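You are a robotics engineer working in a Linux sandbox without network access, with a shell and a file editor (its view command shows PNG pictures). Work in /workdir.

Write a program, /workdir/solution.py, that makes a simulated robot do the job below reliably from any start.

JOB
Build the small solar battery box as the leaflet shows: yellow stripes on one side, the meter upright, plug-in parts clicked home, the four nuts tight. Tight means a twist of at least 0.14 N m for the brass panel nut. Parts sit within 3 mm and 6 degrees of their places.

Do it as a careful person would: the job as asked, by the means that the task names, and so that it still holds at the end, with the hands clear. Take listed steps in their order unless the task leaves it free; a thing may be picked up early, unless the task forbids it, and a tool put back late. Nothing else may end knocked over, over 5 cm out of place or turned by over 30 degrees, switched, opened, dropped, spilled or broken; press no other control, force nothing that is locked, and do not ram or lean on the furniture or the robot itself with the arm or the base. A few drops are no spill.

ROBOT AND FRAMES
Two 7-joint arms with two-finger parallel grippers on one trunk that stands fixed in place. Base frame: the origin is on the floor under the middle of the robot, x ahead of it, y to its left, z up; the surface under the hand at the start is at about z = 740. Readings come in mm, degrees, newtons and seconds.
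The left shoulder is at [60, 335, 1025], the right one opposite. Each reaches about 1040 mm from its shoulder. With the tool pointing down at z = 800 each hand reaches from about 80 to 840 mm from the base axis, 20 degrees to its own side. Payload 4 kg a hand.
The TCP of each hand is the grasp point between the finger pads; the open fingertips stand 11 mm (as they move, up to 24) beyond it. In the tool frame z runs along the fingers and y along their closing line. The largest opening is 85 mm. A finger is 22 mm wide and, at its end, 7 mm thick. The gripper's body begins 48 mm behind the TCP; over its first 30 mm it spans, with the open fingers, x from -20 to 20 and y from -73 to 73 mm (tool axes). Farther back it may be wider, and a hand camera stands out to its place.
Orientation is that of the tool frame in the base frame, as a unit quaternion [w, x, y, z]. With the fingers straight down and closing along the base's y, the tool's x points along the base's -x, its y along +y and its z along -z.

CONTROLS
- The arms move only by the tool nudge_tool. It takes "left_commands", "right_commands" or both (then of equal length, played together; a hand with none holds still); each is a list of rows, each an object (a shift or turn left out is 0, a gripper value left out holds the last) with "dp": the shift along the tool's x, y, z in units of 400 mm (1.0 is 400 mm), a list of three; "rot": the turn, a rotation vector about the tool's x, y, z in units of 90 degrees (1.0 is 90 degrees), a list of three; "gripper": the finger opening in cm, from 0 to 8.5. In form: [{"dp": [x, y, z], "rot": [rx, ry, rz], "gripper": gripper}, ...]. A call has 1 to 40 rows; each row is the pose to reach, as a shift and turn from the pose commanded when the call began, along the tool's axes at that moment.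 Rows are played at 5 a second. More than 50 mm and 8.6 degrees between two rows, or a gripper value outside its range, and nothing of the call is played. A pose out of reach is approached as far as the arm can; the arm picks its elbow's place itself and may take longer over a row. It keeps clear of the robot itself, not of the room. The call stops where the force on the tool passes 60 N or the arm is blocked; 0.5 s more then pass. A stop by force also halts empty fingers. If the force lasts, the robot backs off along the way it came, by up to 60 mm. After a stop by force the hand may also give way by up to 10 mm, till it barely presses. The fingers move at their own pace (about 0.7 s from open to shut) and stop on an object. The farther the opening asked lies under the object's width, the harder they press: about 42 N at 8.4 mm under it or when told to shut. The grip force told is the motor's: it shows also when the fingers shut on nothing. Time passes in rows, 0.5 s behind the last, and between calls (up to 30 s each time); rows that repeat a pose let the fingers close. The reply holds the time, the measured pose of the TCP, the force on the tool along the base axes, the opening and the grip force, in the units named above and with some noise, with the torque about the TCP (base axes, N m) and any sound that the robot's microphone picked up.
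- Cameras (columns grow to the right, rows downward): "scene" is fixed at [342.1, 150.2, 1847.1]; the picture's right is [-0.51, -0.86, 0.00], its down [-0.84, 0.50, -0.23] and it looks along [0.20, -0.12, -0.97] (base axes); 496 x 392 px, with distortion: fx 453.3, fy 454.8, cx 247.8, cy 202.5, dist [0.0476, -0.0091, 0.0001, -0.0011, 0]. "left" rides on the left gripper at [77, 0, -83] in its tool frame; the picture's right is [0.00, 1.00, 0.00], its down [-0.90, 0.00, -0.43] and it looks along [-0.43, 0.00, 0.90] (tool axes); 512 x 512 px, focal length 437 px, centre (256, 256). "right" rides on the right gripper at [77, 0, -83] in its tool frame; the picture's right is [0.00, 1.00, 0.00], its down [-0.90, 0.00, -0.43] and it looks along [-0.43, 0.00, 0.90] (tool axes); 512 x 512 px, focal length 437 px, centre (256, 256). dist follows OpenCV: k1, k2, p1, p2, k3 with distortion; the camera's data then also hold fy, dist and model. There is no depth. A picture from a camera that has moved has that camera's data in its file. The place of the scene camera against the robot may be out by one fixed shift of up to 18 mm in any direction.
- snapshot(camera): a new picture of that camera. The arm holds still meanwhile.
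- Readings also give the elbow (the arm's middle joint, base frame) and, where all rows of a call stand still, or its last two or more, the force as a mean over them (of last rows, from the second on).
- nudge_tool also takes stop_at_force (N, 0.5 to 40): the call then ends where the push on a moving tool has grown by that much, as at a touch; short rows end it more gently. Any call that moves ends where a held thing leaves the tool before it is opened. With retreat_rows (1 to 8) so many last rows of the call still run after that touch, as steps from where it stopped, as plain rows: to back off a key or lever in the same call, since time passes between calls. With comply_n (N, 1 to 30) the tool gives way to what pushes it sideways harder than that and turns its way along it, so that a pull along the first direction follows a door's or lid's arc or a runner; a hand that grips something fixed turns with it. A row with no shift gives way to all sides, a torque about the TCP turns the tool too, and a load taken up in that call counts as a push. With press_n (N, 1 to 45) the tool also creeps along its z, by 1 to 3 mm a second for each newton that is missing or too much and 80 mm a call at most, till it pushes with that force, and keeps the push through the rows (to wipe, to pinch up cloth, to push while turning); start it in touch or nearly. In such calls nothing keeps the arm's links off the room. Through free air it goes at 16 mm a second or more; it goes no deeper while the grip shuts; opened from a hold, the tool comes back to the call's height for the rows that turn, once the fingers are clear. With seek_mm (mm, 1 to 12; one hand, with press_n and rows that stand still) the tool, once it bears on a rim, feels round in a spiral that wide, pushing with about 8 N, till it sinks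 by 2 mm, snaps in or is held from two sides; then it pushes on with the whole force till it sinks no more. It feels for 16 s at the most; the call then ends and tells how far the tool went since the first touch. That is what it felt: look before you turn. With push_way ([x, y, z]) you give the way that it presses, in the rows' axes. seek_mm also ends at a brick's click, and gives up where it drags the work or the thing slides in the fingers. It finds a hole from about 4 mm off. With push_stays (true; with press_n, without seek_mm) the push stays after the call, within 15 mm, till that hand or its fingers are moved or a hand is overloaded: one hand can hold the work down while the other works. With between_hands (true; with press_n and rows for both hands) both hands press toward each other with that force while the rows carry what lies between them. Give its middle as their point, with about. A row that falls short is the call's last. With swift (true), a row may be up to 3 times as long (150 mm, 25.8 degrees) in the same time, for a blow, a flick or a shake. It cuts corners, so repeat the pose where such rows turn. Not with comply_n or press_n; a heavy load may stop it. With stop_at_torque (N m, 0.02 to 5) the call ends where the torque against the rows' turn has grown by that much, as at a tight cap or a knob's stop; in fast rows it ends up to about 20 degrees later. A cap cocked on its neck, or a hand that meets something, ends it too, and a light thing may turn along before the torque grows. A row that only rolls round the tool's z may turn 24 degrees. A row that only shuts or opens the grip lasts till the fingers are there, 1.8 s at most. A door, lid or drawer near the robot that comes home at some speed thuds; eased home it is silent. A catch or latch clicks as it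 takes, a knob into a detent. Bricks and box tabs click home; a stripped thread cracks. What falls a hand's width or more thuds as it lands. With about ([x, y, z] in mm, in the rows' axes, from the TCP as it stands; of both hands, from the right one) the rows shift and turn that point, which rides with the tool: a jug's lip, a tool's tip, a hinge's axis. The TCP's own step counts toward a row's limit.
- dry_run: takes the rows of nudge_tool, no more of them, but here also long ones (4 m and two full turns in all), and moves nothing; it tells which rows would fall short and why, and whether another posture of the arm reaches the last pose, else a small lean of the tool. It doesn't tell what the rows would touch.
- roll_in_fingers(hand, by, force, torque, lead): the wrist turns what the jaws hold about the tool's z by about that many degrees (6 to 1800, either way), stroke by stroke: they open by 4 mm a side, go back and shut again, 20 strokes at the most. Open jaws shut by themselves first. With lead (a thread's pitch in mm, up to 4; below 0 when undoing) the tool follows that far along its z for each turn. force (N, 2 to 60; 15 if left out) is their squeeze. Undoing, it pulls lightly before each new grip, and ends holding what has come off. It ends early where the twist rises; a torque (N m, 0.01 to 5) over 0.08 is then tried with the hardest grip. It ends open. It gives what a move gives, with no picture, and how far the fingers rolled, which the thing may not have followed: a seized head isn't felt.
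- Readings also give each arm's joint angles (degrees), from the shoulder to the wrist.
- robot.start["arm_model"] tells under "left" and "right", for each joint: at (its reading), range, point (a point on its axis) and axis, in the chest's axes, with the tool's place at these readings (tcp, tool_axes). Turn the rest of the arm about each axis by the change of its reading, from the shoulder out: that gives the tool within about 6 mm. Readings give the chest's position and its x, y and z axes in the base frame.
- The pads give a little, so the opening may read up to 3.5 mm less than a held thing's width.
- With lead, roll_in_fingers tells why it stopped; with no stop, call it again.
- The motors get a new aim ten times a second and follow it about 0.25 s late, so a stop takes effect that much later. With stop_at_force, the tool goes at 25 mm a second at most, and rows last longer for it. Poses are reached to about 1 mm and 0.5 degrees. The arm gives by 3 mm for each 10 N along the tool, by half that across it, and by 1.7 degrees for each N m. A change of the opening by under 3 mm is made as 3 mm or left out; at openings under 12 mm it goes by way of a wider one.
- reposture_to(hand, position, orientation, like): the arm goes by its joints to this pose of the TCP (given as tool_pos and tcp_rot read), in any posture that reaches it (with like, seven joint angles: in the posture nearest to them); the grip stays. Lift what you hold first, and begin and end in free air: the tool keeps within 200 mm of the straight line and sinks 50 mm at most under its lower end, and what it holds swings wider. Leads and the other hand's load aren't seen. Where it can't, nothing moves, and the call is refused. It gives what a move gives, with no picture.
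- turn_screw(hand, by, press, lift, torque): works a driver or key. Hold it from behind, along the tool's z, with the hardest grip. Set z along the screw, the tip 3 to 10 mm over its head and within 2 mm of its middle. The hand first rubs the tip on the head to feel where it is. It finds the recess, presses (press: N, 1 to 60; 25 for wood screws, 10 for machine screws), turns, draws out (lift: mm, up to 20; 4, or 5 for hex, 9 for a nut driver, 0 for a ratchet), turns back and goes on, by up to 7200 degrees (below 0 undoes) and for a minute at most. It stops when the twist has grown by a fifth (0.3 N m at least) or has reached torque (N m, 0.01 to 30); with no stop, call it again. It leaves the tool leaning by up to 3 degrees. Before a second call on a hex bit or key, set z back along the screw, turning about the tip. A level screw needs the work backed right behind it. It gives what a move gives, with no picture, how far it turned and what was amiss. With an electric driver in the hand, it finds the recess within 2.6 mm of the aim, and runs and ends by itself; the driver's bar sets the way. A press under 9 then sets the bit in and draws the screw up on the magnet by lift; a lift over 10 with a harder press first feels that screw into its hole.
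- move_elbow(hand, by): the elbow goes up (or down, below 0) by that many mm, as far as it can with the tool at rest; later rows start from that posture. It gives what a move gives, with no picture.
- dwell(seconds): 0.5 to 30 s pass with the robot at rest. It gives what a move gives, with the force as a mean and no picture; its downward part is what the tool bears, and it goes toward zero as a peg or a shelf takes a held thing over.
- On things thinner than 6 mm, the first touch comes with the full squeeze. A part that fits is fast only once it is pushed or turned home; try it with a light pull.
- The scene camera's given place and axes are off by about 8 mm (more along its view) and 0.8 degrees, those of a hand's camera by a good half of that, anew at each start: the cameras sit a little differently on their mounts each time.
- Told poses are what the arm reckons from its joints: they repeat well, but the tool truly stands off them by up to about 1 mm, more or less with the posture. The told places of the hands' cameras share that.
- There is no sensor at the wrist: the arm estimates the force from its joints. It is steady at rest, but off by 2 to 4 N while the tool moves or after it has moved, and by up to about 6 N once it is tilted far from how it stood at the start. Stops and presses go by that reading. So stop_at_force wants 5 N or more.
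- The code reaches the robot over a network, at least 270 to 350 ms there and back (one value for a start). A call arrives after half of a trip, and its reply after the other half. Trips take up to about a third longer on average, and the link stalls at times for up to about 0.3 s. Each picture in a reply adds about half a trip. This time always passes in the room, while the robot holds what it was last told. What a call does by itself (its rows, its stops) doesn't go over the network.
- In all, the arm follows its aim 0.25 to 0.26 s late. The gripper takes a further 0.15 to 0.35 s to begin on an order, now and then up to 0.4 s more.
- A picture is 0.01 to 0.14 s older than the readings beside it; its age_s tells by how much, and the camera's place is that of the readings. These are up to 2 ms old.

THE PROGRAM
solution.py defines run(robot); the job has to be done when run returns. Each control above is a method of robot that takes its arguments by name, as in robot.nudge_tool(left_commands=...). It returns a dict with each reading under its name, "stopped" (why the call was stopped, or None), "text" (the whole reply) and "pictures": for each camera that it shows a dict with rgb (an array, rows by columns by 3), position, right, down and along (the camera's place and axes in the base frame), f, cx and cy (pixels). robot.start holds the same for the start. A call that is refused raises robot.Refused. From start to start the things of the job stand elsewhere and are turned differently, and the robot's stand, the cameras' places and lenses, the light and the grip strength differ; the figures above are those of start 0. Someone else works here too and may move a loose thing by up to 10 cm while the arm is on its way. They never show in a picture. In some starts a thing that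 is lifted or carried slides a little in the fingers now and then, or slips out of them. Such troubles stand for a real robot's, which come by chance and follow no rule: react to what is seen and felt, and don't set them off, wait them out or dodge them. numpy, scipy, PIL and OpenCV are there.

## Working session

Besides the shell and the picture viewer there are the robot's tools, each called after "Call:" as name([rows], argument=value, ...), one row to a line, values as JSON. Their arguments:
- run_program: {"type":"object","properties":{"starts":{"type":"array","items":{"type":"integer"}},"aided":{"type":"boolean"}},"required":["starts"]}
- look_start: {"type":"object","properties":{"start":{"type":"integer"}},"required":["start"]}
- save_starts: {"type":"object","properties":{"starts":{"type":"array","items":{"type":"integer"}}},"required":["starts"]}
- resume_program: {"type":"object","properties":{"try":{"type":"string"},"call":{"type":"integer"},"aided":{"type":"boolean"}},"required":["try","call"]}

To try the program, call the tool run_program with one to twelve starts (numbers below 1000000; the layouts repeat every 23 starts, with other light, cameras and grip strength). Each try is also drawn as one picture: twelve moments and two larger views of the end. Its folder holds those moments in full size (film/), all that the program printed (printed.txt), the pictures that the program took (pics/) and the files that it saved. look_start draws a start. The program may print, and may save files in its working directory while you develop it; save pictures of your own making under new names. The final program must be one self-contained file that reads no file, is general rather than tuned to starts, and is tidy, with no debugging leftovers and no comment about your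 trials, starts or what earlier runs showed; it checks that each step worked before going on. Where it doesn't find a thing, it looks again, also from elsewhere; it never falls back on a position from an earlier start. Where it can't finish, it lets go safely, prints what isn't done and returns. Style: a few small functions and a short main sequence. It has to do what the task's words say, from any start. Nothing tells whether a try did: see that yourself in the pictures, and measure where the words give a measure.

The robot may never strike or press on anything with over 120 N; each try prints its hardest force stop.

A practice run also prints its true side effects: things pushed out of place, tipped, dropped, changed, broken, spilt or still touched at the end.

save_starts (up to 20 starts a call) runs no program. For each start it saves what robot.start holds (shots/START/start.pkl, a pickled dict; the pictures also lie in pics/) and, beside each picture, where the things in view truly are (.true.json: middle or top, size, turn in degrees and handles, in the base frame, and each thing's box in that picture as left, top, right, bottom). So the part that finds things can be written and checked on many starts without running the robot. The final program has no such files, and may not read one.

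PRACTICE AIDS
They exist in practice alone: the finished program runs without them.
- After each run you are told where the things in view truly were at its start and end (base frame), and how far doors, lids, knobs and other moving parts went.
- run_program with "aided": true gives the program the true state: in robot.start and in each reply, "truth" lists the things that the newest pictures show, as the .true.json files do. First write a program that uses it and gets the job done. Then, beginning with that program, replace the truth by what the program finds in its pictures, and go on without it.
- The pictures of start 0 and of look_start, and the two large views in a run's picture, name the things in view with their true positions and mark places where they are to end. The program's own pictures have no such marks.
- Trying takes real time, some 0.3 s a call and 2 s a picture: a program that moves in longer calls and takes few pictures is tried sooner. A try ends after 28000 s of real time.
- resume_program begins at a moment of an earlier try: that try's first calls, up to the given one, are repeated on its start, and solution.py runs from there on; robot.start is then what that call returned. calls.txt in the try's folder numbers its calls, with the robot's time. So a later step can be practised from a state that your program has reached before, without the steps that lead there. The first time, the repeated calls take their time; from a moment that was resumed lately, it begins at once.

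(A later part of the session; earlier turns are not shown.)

View /workdir/pics/m.png

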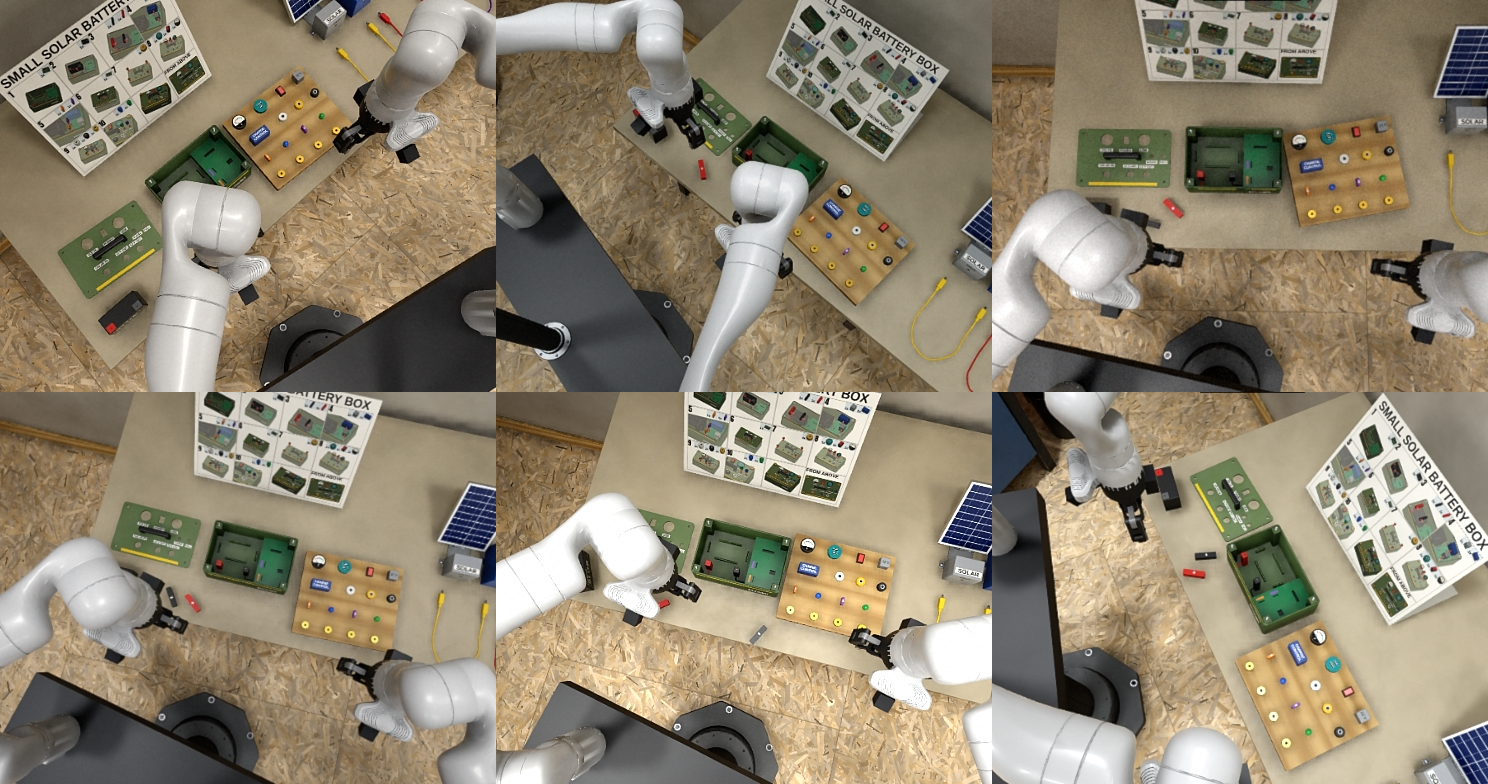

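View /workdir/pics/m2.png

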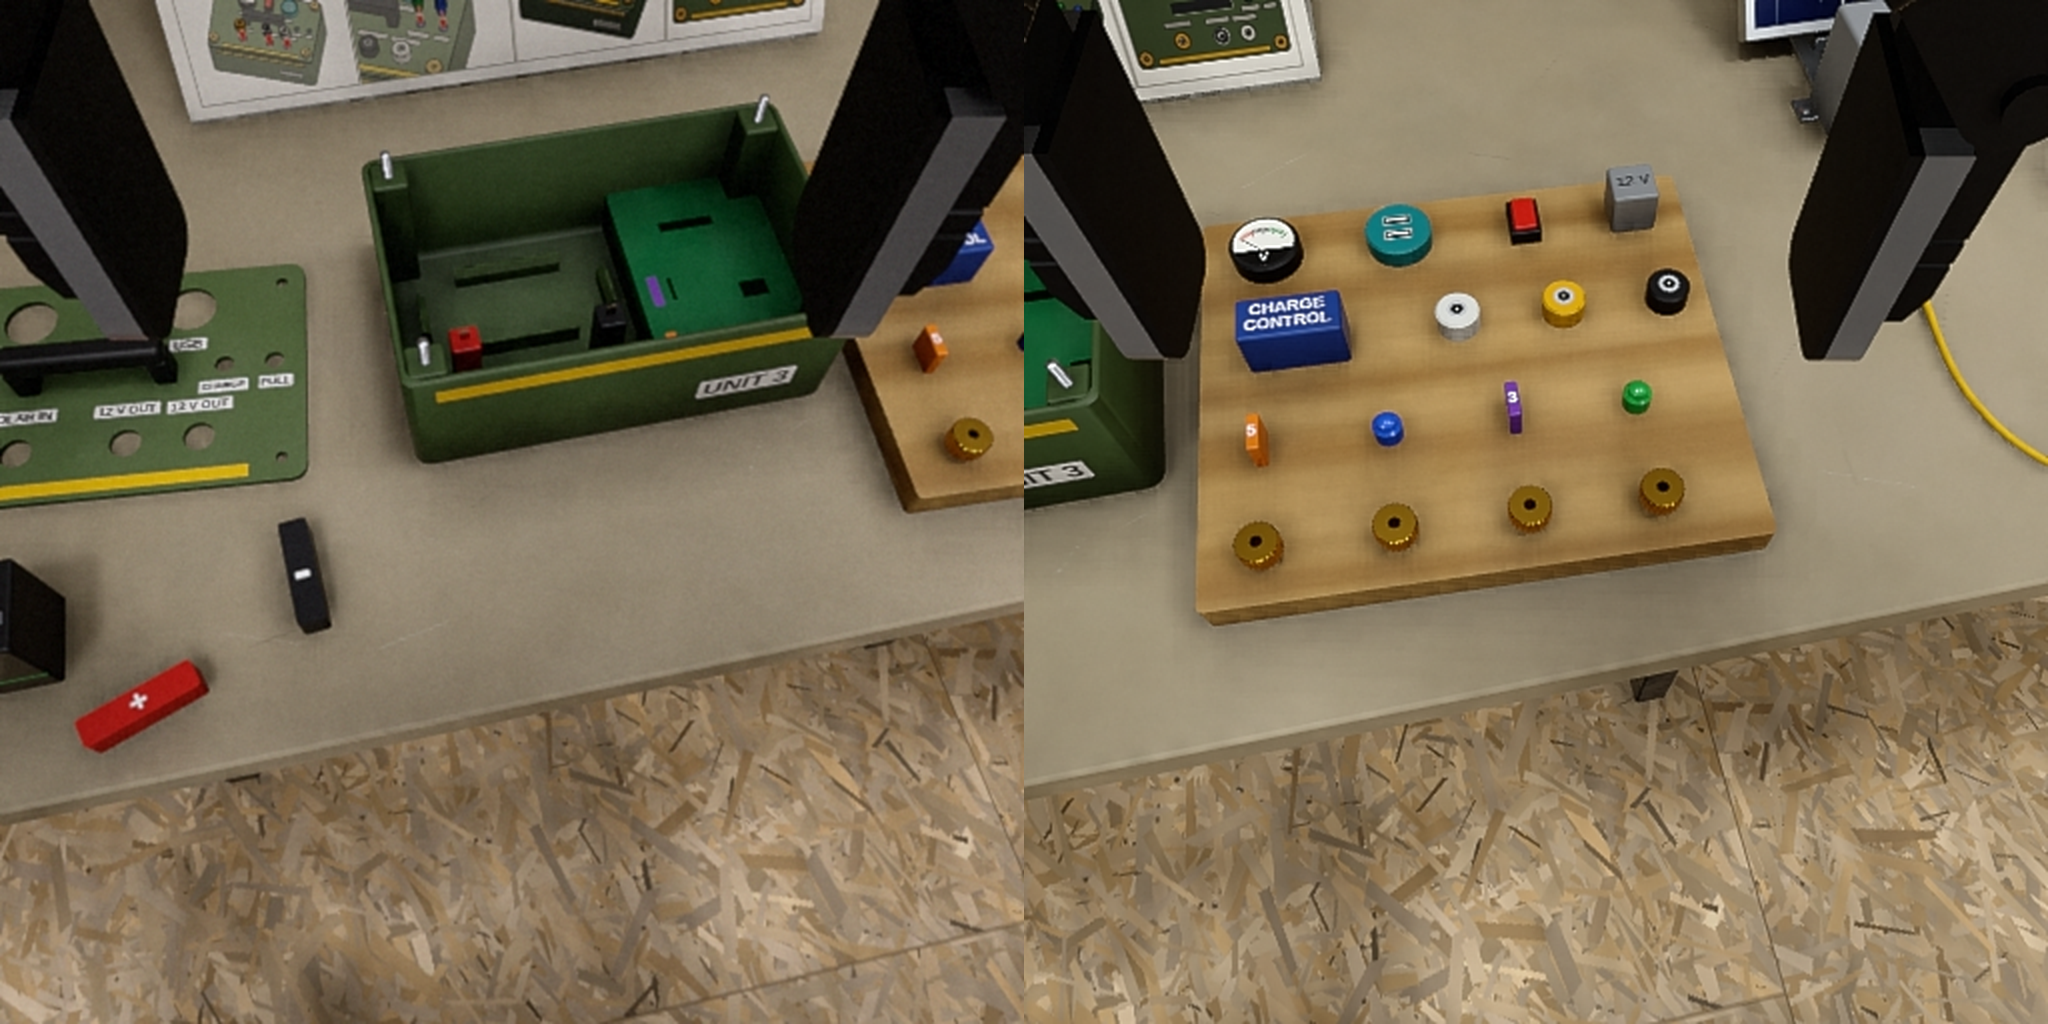

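```bash
cd /workdir; cat > geo.py <<'E'
import numpy as np, pickle, json, cv2
def ray(p,uv):
    uv=np.atleast_2d(np.array(uv,float))
    fy=p.get('fy',p['f'])
    x=np.c_[(uv[:,0]-p['cx'])/p['f'],(uv[:,1]-p['cy'])/fy]
    if p.get('dist') is not None:
        x=cv2.undistortPoints(x[:,None,:],np.eye(3),np.array(p['dist'],float))[:,0]
    return x[:,:1]*np.array(p['right'])+x[:,1:]*np.array(p['down'])+np.array(p['along'])
def onz(p,uv,z):
    r=ray(p,uv);o=np.array(p['position']);return o+r*((z-o[2])/r[:,2])[:,None]
def tri(obs):
    A=np.zeros((3,3));b=np.zeros(3)
    for p,uv in obs:
        r=ray(p,uv)[0];r/=np.linalg.norm(r);M=np.eye(3)-np.outer(r,r);A+=M;b+=M@np.array(p['position'])
    return np.linalg.solve(A,b)
def start(s): return pickle.load(open(f'/workdir/shots/{s}/start.pkl','rb'))
E
python3 -c "
from geo import *
d=start(0)['pictures']
print(onz(d['left'],[(417,452)],740),onz(d['right'],[(364,472)],740),onz(d['scene'],[(83,174),(214,78)],740))
for z in (850,900,950): print(onz(d['scene'],[(0,62),(165,0)],z))
d=start(1)['pictures']
print(onz(d['scene'],[(767-496,77),(885-496,160)],740))
for z in (850,900,950,1000): print(onz(d['scene'],[(949-496,69)],z))
"
```

```text
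[[829.79128869 340.92069482 740.        ]] [[898.08455815 -75.32244896 740.        ]] [[847.72806009 334.2910427  740.        ]
 [910.31732211 -83.51721085 740.        ]]
[[1148.43950127  360.40220097  850.        ]
 [1100.18997551  -60.9838664   850.        ]]
[[1108.00526693  349.86152296  900.        ]
 [1062.17523398  -50.39396235  900.        ]]
[[1067.57103259  339.32084494  950.        ]
 [1024.16049246  -39.80405831  950.        ]]
[[ 821.89148963  281.82918899  740.        ]
 [ 910.54983075 -131.18433529  740.        ]]
[[1176.55632132  -60.74429851  850.        ]]
[[1137.98275555  -73.56632048  900.        ]]
[[1099.40918978  -86.38834244  950.        ]]
[[1060.835624    -99.21036441 1000.        ]]
```

```bash
cd /workdir; cat > lib0.py <<'E'
import numpy as np, pickle, time
from scipy.spatial.transform import Rotation as Rot
def rotm(q): return Rot.from_quat([q[1],q[2],q[3],q[0]]).as_matrix()
def down(yaw=0,pitch=0):
    """tool pointing down, turned by yaw about base z, tip leaned forward by pitch"""
    return (Rot.from_euler('z',yaw,degrees=True)*Rot.from_euler('y',180-pitch,degrees=True)).as_matrix()
class Arm:
    def __init__(s,robot,hand):
        s.r=robot;s.h=hand;s.last=robot.start;s.p=s.pos();s.R=s.rot();s.n=0
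    def pos(s): return np.array(s.last[s.h+'_tool_pos'],float)
    def rot(s): return rotm(s.last[s.h+'_tcp_rot'])
    def rows(s,p,R,grip=None,step=40,astep=8):
        dp=s.R.T@(np.array(p,float)-s.p);rv=Rot.from_matrix(s.R.T@R).as_rotvec(degrees=True)
        n=max(1,int(np.ceil(max(np.linalg.norm(dp)/step,np.linalg.norm(rv)/astep))))
        rows=[{'dp':list(dp*k/n/400),'rot':list(rv*k/n/90)} for k in range(1,n+1)]
        if grip is not None:
            for r in rows:r['gripper']=grip/10
        return rows
    def go(s,p,R=None,grip=None,step=40,hold=0,**kw):
        R=s.R if R is None else R
        rows=s.rows(p,R,grip,step);rows+=rows[-1:]*hold
        s.last=s.r.nudge_tool(**{s.h+'_commands':rows},**kw)
        if s.last['stopped']: s.p=s.pos();s.R=s.rot()
        else: s.p=np.array(p,float);s.R=R
        print(s.h,'go',np.round(p,1),'err',np.round(s.pos()-p,1),np.round(Rot.from_matrix(s.rot()@R.T).as_rotvec(degrees=True),2),'F',s.last[s.h+'_wrist_force'],'t',s.last['time'],s.last['stopped'],list(s.last.get('pictures',{})))
        return s.last
    def snap(s,name):
        r=s.r.snapshot(camera=s.h)
        pickle.dump(r,open(f'{name}.pkl','wb'))
        return r
    def camto(s,target,dist,R):
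        al=R@np.array([-0.43,0,0.903]);c=np.array(target)-al*dist
        return c-R@np.array([77,0,-83.])
E
cat > tail.py <<'E'
def run(robot):
    L=Arm(robot,'left');Rr=Arm(robot,'right')
    Rr.go([450,-400,1050])
    c=np.array([973,152,845.]);ey=np.array([-.208,.978,0]);up=np.array([.978*.707,.208*.707,.707])
    R=down(12,20)
    r=L.go(L.camto(c,430,R),R);print(r['text']);L.snap('all')
    for j,v in enumerate([55,-45,-110]):
      for i,u in enumerate([140,0,-140] if j%2==0 else [-140,0,140]):
        L.go(L.camto(c+u*ey+v*up,185,R),R);r=L.snap(f'l{j}{i}')
    print(r['text'])
    L.go([600,150,1050],down(12))
E
cat lib0.py tail.py > solution.py
```

```text
(no output)
```

Call:
run_program(starts=[0], aided=true)

```text
start 0: the program ran to its end; ended at 31 s after 22 calls; force stops 0; side effects: none; picture: runs/004_start0/film.png
truly, at the start (base frame, mm): green project housing middle [663.0, 86.0, 785.0], turned -78.0 degrees; small lead battery middle [473.0, 389.0, 769.0], turned -78.0 degrees; green top panel middle [625.0, 352.0, 757.0], turned -84.0 degrees; red terminal link middle [449.0, 296.0, 747.0], turned -148.0 degrees; black terminal link middle [512.0, 230.0, 747.0], turned 106.0 degrees; plug-in charge controller middle [686.0, -96.0, 768.0], turned -81.0 degrees; cut-off relay middle [776.0, -265.0, 766.0], turned -81.0 degrees; purple blade fuse middle [646.0, -204.0, 764.0], turned -81.0 degrees; orange blade fuse middle [628.0, -85.0, 764.0], turned -81.0 degrees; brass panel nut middle [574.0, -93.0, 765.0], turned -81.0 degrees; brass panel nut middle [584.0, -153.0, 765.0], turned -81.0 degrees; brass panel nut middle [593.0, -212.0, 765.0], turned -81.0 degrees; brass panel nut middle [602.0, -271.0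, 765.0], turned -81.0 degrees; round volt meter middle [746.0, -72.0, 757.0], turned -81.0 degrees; teal usb insert middle [757.0, -141.0, 757.0], turned -81.0 degrees; red rocker insert middle [767.0, -207.0, 759.0], turned -81.0 degrees
truly, at the end (base frame, mm): green project housing middle [663.0, 86.0, 785.0], turned -78.0 degrees; small lead battery middle [473.0, 389.0, 769.0], turned -78.0 degrees; green top panel middle [625.0, 352.0, 757.0], turned -84.0 degrees; red terminal link middle [449.0, 296.0, 747.0], turned -148.0 degrees; black terminal link middle [512.0, 230.0, 747.0], turned 106.0 degrees; plug-in charge controller middle [686.0, -96.0, 768.0], turned -81.0 degrees; cut-off relay middle [776.0, -265.0, 766.0], turned -81.0 degrees; purple blade fuse middle [646.0, -204.0, 764.0], turned -81.0 degrees; orange blade fuse middle [628.0, -85.0, 764.0], turned -81.0 degrees; brass panel nut middle [574.0, -93.0, 765.0], turned -81.0 degrees; brass panel nut middle [584.0, -153.0, 765.0], turned -81.0 degrees; brass panel nut middle [593.0, -212.0, 765.0], turned -81.0 degrees; brass panel nut middle [602.0, -271.0, 765.0], turned -81.0 degrees; round volt meter middle [746.0, -72.0, 757.0], turned -81.0 degrees; teal usb insert middle [757.0, -141.0, 757.0], turned -81.0 degrees; red rocker insert middle [767.0, -207.0, 759.0], turned -81.0 degrees
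right go [ 450 -400 1050] err [-0.2  0.3  0.8] [ 0.23 -0.23  0.11] F [2.2, 1.4, 0.3] t 1.8 None []
left go [ 771.7  109.2 1095. ] err [-14.8   1.7  -2.3] [-0.2   0.3  -0.49] F [-1.1, 0.0, -0.1] t 4.9 None []
time: 4.9
left_tool_pos: [756.9, 110.9, 1092.7]
left_tcp_rot: [0.17, -0.099, 0.98, 0.016]
left_wrist_force: [-1.1, 0.0, -0.1]
left_moment: [-0.16, -0.21, -0.34]
left_finger_gap: 85.2
left_finger_force: 0.1
left_joint angles: [21.5, 60.3, -22.9, 2.1, 33.4, 101.0, 149.7]
left_elbow: [401.1, 202.0, 1235.8]
left hand out of reach, approached as far as the arm can: row 9 (row 9: joint 4 at its end (1 is at the shoulder); short by 15.0 mm and 1.0 degrees)
right_tool_pos: [450.0, -399.4, 1050.5]
right_tcp_rot: [0.0, 0.001, 1.0, 0.0]
right_wrist_force: [-0.9, -0.3, 0.3]
right_moment: [0.07, -0.21, 0.14]
right_finger_gap: 85.2
right_finger_force: 0.1
right_joint angles: [-51.9, 21.6, -58.9, 90.1, 18.7, 78.9, 171.1]
right_elbow: [145.9, -453.2, 1417.9]
left joints allow a turn about the tool's z of: [20.0, -320.0]
chest position: [0.0, -0.2, 1024.7]
chest axes: [[1.0, 0.0, 0.0], [0.0, 1.0, 0.0], [0.0, 0.0, 1.0]]
left go [951.4 290.5 962. ] err [-165.9 -148.2  106.9] [-0.38 -0.31 -0.41] F [0.1, -0.8, 0.1] t 8.8 None []
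left go [980.6 153.6 962. ] err [-195.6  -17.2  106.5] [-0.46 -0.43 -0.55] F [0.6, 0.7, -1.1] t 10.7 None []
left go [1009.7   16.7  962. ] err [-224.3  114.8  105.5] [-0.55 -0.67 -0.57] F [0.3, 0.4, -1.2] t 12.8 None []
left go [940.5   2.  891.3] err [-224.1  114.9  105.5] [-0.47 -0.55 -0.44] F [1.2, -0.8, -1.0] t 15.6 None []
left go [911.4 138.9 891.3] err [-222.1  115.8  103.6] [-0.57 -0.67 -0.46] F [0.4, -1.4, -1.3] t 18.1 None []
left go [882.3 275.8 891.3] err [-221.8  115.1  102.6] [-0.68 -0.68 -0.48] F [0.8, -1.2, -1.7] t 20.4 None []
left go [837.4 266.3 845.3] err [-220.9  115.6  101.2] [-0.57 -0.67 -0.46] F [0.3, -1.1, -1.6] t 22.5 None []
left go [866.5 129.3 845.3] err [-221.7  115.4  102.9] [-0.38 -0.54 -0.3 ] F [-0.5, -0.5, -1.2] t 24.8 None []
left go [895.6  -7.6 845.3] err [-222.9  114.9  104.3] [-0.36 -0.53 -0.42] F [1.2, -0.9, -1.0] t 27.0 None []
taken
left go [ 600  150 1050] err [-224.8  119.7   99.4] [-0.7  -1.   -0.52] F [1.1, 0.6, -1.4] t 30.6 None []
```

```bash
cd /workdir; ls runs/004_start0 runs/004_start0/pics; cat runs/004_start0/calls.txt | head -5; python3 - <<'E'
import re
s=open('lib0.py').read()
s=s.replace("if s.last['stopped']: s.p","if s.last['stopped'] or 'out of reach' in s.last['text']: print(s.last['text']);s.p")
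open('lib0.py','w').write(s)
E
cat > tail.py <<'E'
def run(robot):
    L=Arm(robot,'left');Rr=Arm(robot,'right')
    Rr.go([450,-400,1050])
    c=np.array([973,152,845.]);ey=np.array([-.208,.978,0]);up=np.array([.978*.707,.208*.707,.707])
    L.go([600,200,1050],down(0,0)@Rot.from_euler('z',-90,degrees=True).as_matrix())
    R=down(0,0)@Rot.from_euler('z',-179,degrees=True).as_matrix()
    L.go([600,200,1050],R)
    R=down(5,70)@Rot.from_euler('z',-179,degrees=True).as_matrix()
    r=L.go(L.camto(c,430,R),R);print(r['text']);L.snap('all')
    for j,v in enumerate([55,-20,-95]):
      for i,u in enumerate([150,50,-50,-150][::1 if j%2==0 else -1]):
        L.go(L.camto(c+u*ey+v*up,190,R),R);r=L.snap(f'l{j}{i}')
    print(r['text'])
    L.go([600,150,1050],R)
E
cat lib0.py tail.py > solution.py
```

```text
runs/004_start0:
all.pkl
calls.txt
film
film.png
l00.pkl
l01.pkl
l02.pkl
l10.pkl
l11.pkl
l12.pkl
l20.pkl
l21.pkl
l22.pkl
pics
printed.txt
solution.py

runs/004_start0/pics:
000_left.json
000_left.png
000_right.json
000_right.png
000_scene.json
000_scene.png
003_left.json
003_left.png
006_left.json
006_left.png
009_left.json
009_left.png
011_left.json
011_left.png
013_left.json
013_left.png
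016_left.json
016_left.png
018_left.json
018_left.png
021_left.json
021_left.png
023_left.json
023_left.png
025_left.json
025_left.png
1 1.8 s nudge_tool
2 4.9 s nudge_tool
3 5.3 s snapshot
4 8.8 s nudge_tool
5 9.2 s snapshot
```

Call:
run_program(starts=[0], aided=true)

```text
start 0: the program ran to its end; ended at 43 s after 30 calls; force stops 0; side effects: rig yellow lead a was pushed out of place; picture: runs/005_start0/film.png
truly, at the start (base frame, mm): green project housing middle [663.0, 86.0, 785.0], turned -78.0 degrees; small lead battery middle [473.0, 389.0, 769.0], turned -78.0 degrees; green top panel middle [625.0, 352.0, 757.0], turned -84.0 degrees; red terminal link middle [449.0, 296.0, 747.0], turned -148.0 degrees; black terminal link middle [512.0, 230.0, 747.0], turned 106.0 degrees; plug-in charge controller middle [686.0, -96.0, 768.0], turned -81.0 degrees; cut-off relay middle [776.0, -265.0, 766.0], turned -81.0 degrees; purple blade fuse middle [646.0, -204.0, 764.0], turned -81.0 degrees; orange blade fuse middle [628.0, -85.0, 764.0], turned -81.0 degrees; brass panel nut middle [574.0, -93.0, 765.0], turned -81.0 degrees; brass panel nut middle [584.0, -153.0, 765.0], turned -81.0 degrees; brass panel nut middle [593.0, -212.0, 765.0], turned -81.0 degrees; brass panel nut middle [602.0, -271.0, 765.0], turned -81.0 degrees; round volt meter middle [746.0, -72.0, 757.0], turned -81.0 degrees; teal usb insert middle [757.0, -141.0, 757.0], turned -81.0 degrees; red rocker insert middle [767.0, -207.0, 759.0], turned -81.0 degrees
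truly, at the end (base frame, mm): green project housing middle [686.0, -142.0, 785.0], turned -96.0 degrees; small lead battery middle [473.0, 389.0, 769.0], turned -78.0 degrees; green top panel middle [625.0, 352.0, 757.0], turned -84.0 degrees; red terminal link middle [449.0, 296.0, 747.0], turned -148.0 degrees; black terminal link middle [512.0, 230.0, 747.0], turned 106.0 degrees; plug-in charge controller middle [668.0, -301.0, 768.0], turned -96.0 degrees; cut-off relay middle [712.0, -486.0, 766.0], turned -96.0 degrees; purple blade fuse middle [602.0, -395.0, 764.0], turned -96.0 degrees; orange blade fuse middle [614.0, -275.0, 764.0], turned -96.0 degrees; brass panel nut middle [561.0, -268.0, 765.0], turned -96.0 degrees; brass panel nut middle [555.0, -327.0, 765.0], turned -96.0 degrees; brass panel nut middle [549.0, -386.0, 765.0], turned -96.0 degrees; brass panel nut middle [543.0, -447.0, 765.0], turned -96.0 degrees; round volt meter middle [732.0, -293.0, 757.0], turned -96.0 degrees; teal usb insert middle [726.0, -362.0, 757.0], turned -96.0 degrees; red rocker insert middle [718.0, -428.0, 759.0], turned -96.0 degrees
 [ 450 -400 1050] err [-0.6 -0.1 -0.1] [ 0.23 -0.11  0.11] F [1.3, 1.2, 0.5] t 1.8 None []
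left go [ 600  200 1050] err [-0.8 -0.4  0. ] [ 0.    0.16 -0.16] F [-1.8, -0.2, -0.1] t 5.0 None []
left go [ 600  200 1050] err [-0.4  0.   0.2] [ 0.    0.11 -0.15] F [0.9, 0.1, 0.1] t 8.5 None []
left go [ 724.1  128.3 1050.8] err [-0.7 -0.5 -0.2] [-0.13  0.09 -0.03] F [0.3, -1.2, -1.0] t 11.5 None []
time: 11.5
left_tool_pos: [723.4, 127.8, 1050.6]
left_tcp_rot: [-0.029, 0.819, 0.029, 0.572]
left_wrist_force: [0.3, -1.2, -1.0]
left_moment: [-0.02, -0.3, -0.14]
left_finger_gap: 85.2
left_finger_force: 0.0
left_joint angles: [73.8, 50.5, 72.4, 106.2, 22.8, -12.6, -70.4]
left_elbow: [161.0, 17.0, 1288.1]
right_tool_pos: [449.7, -399.8, 1049.6]
right_tcp_rot: [0.0, 0.001, 1.0, 0.0]
right_wrist_force: [4.0, 0.3, -1.2]
right_moment: [-0.03, 0.54, 0.28]
right_finger_gap: 85.2
right_finger_force: 0.0
right_joint angles: [-51.9, 21.5, -58.8, 90.3, 18.7, 78.8, 171.2]
right_elbow: [144.9, -453.2, 1417.9]
left joints allow a turn about the tool's z of: [350.0, -210.0]
chest position: [0.0, -0.2, 1024.7]
chest axes: [[1.0, 0.0, 0.0], [0.0, 1.0, 0.0], [0.0, 0.0, 1.0]]
left go [898.5 299.6 918.6] err [ 0.1 -0.6  0.1] [-0.12 -0.   -0.03] F [1.3, -2.4, -1.0] t 14.5 None []
left go [919.3 201.8 918.6] err [-0.2  0.1 -0.1] [-0.   0.1  0.2] F [0.5, -1.4, -0.6] t 16.6 None []
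left go [940.1 104.  918.6] err [0.5 0.9 0.4] [-0.1   0.09  0.13] F [1.1, -1.2, -1.1] t 19.5 None []
left go [960.9   6.2 918.6] err [ 0.2  2.  -1. ] [-0.01  0.25  0.2 ] F [2.1, -1.3, -0.9] t 21.8 None []
left go [909.1  -4.8 865.6] err [ 0.7 -0.3  0.2] [-0.1   0.09  0.13] F [1.6, -0.5, -0.9] t 24.4 None []
left go [888.3  93.  865.6] err [ 0.4 -1.1  0.8] [-0.15 -0.   -0.19] F [2.1, -0.7, -1.9] t 26.4 None []
left go [867.5 190.8 865.6] err [-0.1  0.2  0. ] [-0.13  0.09 -0.03] F [2.1, -1.4, -0.9] t 28.6 None []
left go [846.7 288.6 865.6] err [-0.1 -0.4  0.3] [-0.06  0.   -0.12] F [1.3, -0.3, -1.7] t 30.6 None []
left go [794.8 277.5 812.5] err [-0.3 -0.2  0.1] [-0.02 -0.16  0.04] F [1.2, -0.5, -0.8] t 32.5 None []
left go [815.6 179.7 812.5] err [0.5 6.7 1.1] [-0.2   0.41 -0.35] F [2.5, 8.7, 1.9] t 34.7 None []
left go [836.4  81.9 812.5] err [0.2 3.6 1.4] [-0.07  0.51 -0.53] F [1.9, 4.7, 0.6] t 36.8 None []
left go [857.2 -15.9 812.5] err [1.4 3.5 1.1] [ 0.12  0.42 -0.4 ] F [3.4, 3.3, 1.0] t 38.9 None []
taken
left go [ 600  150 1050] err [ 0.3  0.2 -0.6] [-0.13  0.09 -0.03] F [1.1, -2.5, -1.3] t 42.4 None []
```

```bash
cd /workdir; python3 -c "
import pickle
from PIL import Image
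def im(n): return Image.fromarray(pickle.load(open(f'runs/005_start0/{n}.pkl','rb'))['pictures']['left']['rgb'])
im('all').resize((1280,1280),Image.LANCZOS).save('pics/all.png')
for j in range(3):
    W=Image.new('RGB',(1800,1800))
    for i in range(4):
        k=i if j%2==0 else 3-i
        W.paste(im(f'l{j}{k}').resize((900,900),Image.LANCZOS),((i%2)*900,(i//2)*900))
    W.save(f'pics/row{j}.png')
"
```

```text
(no output)
```

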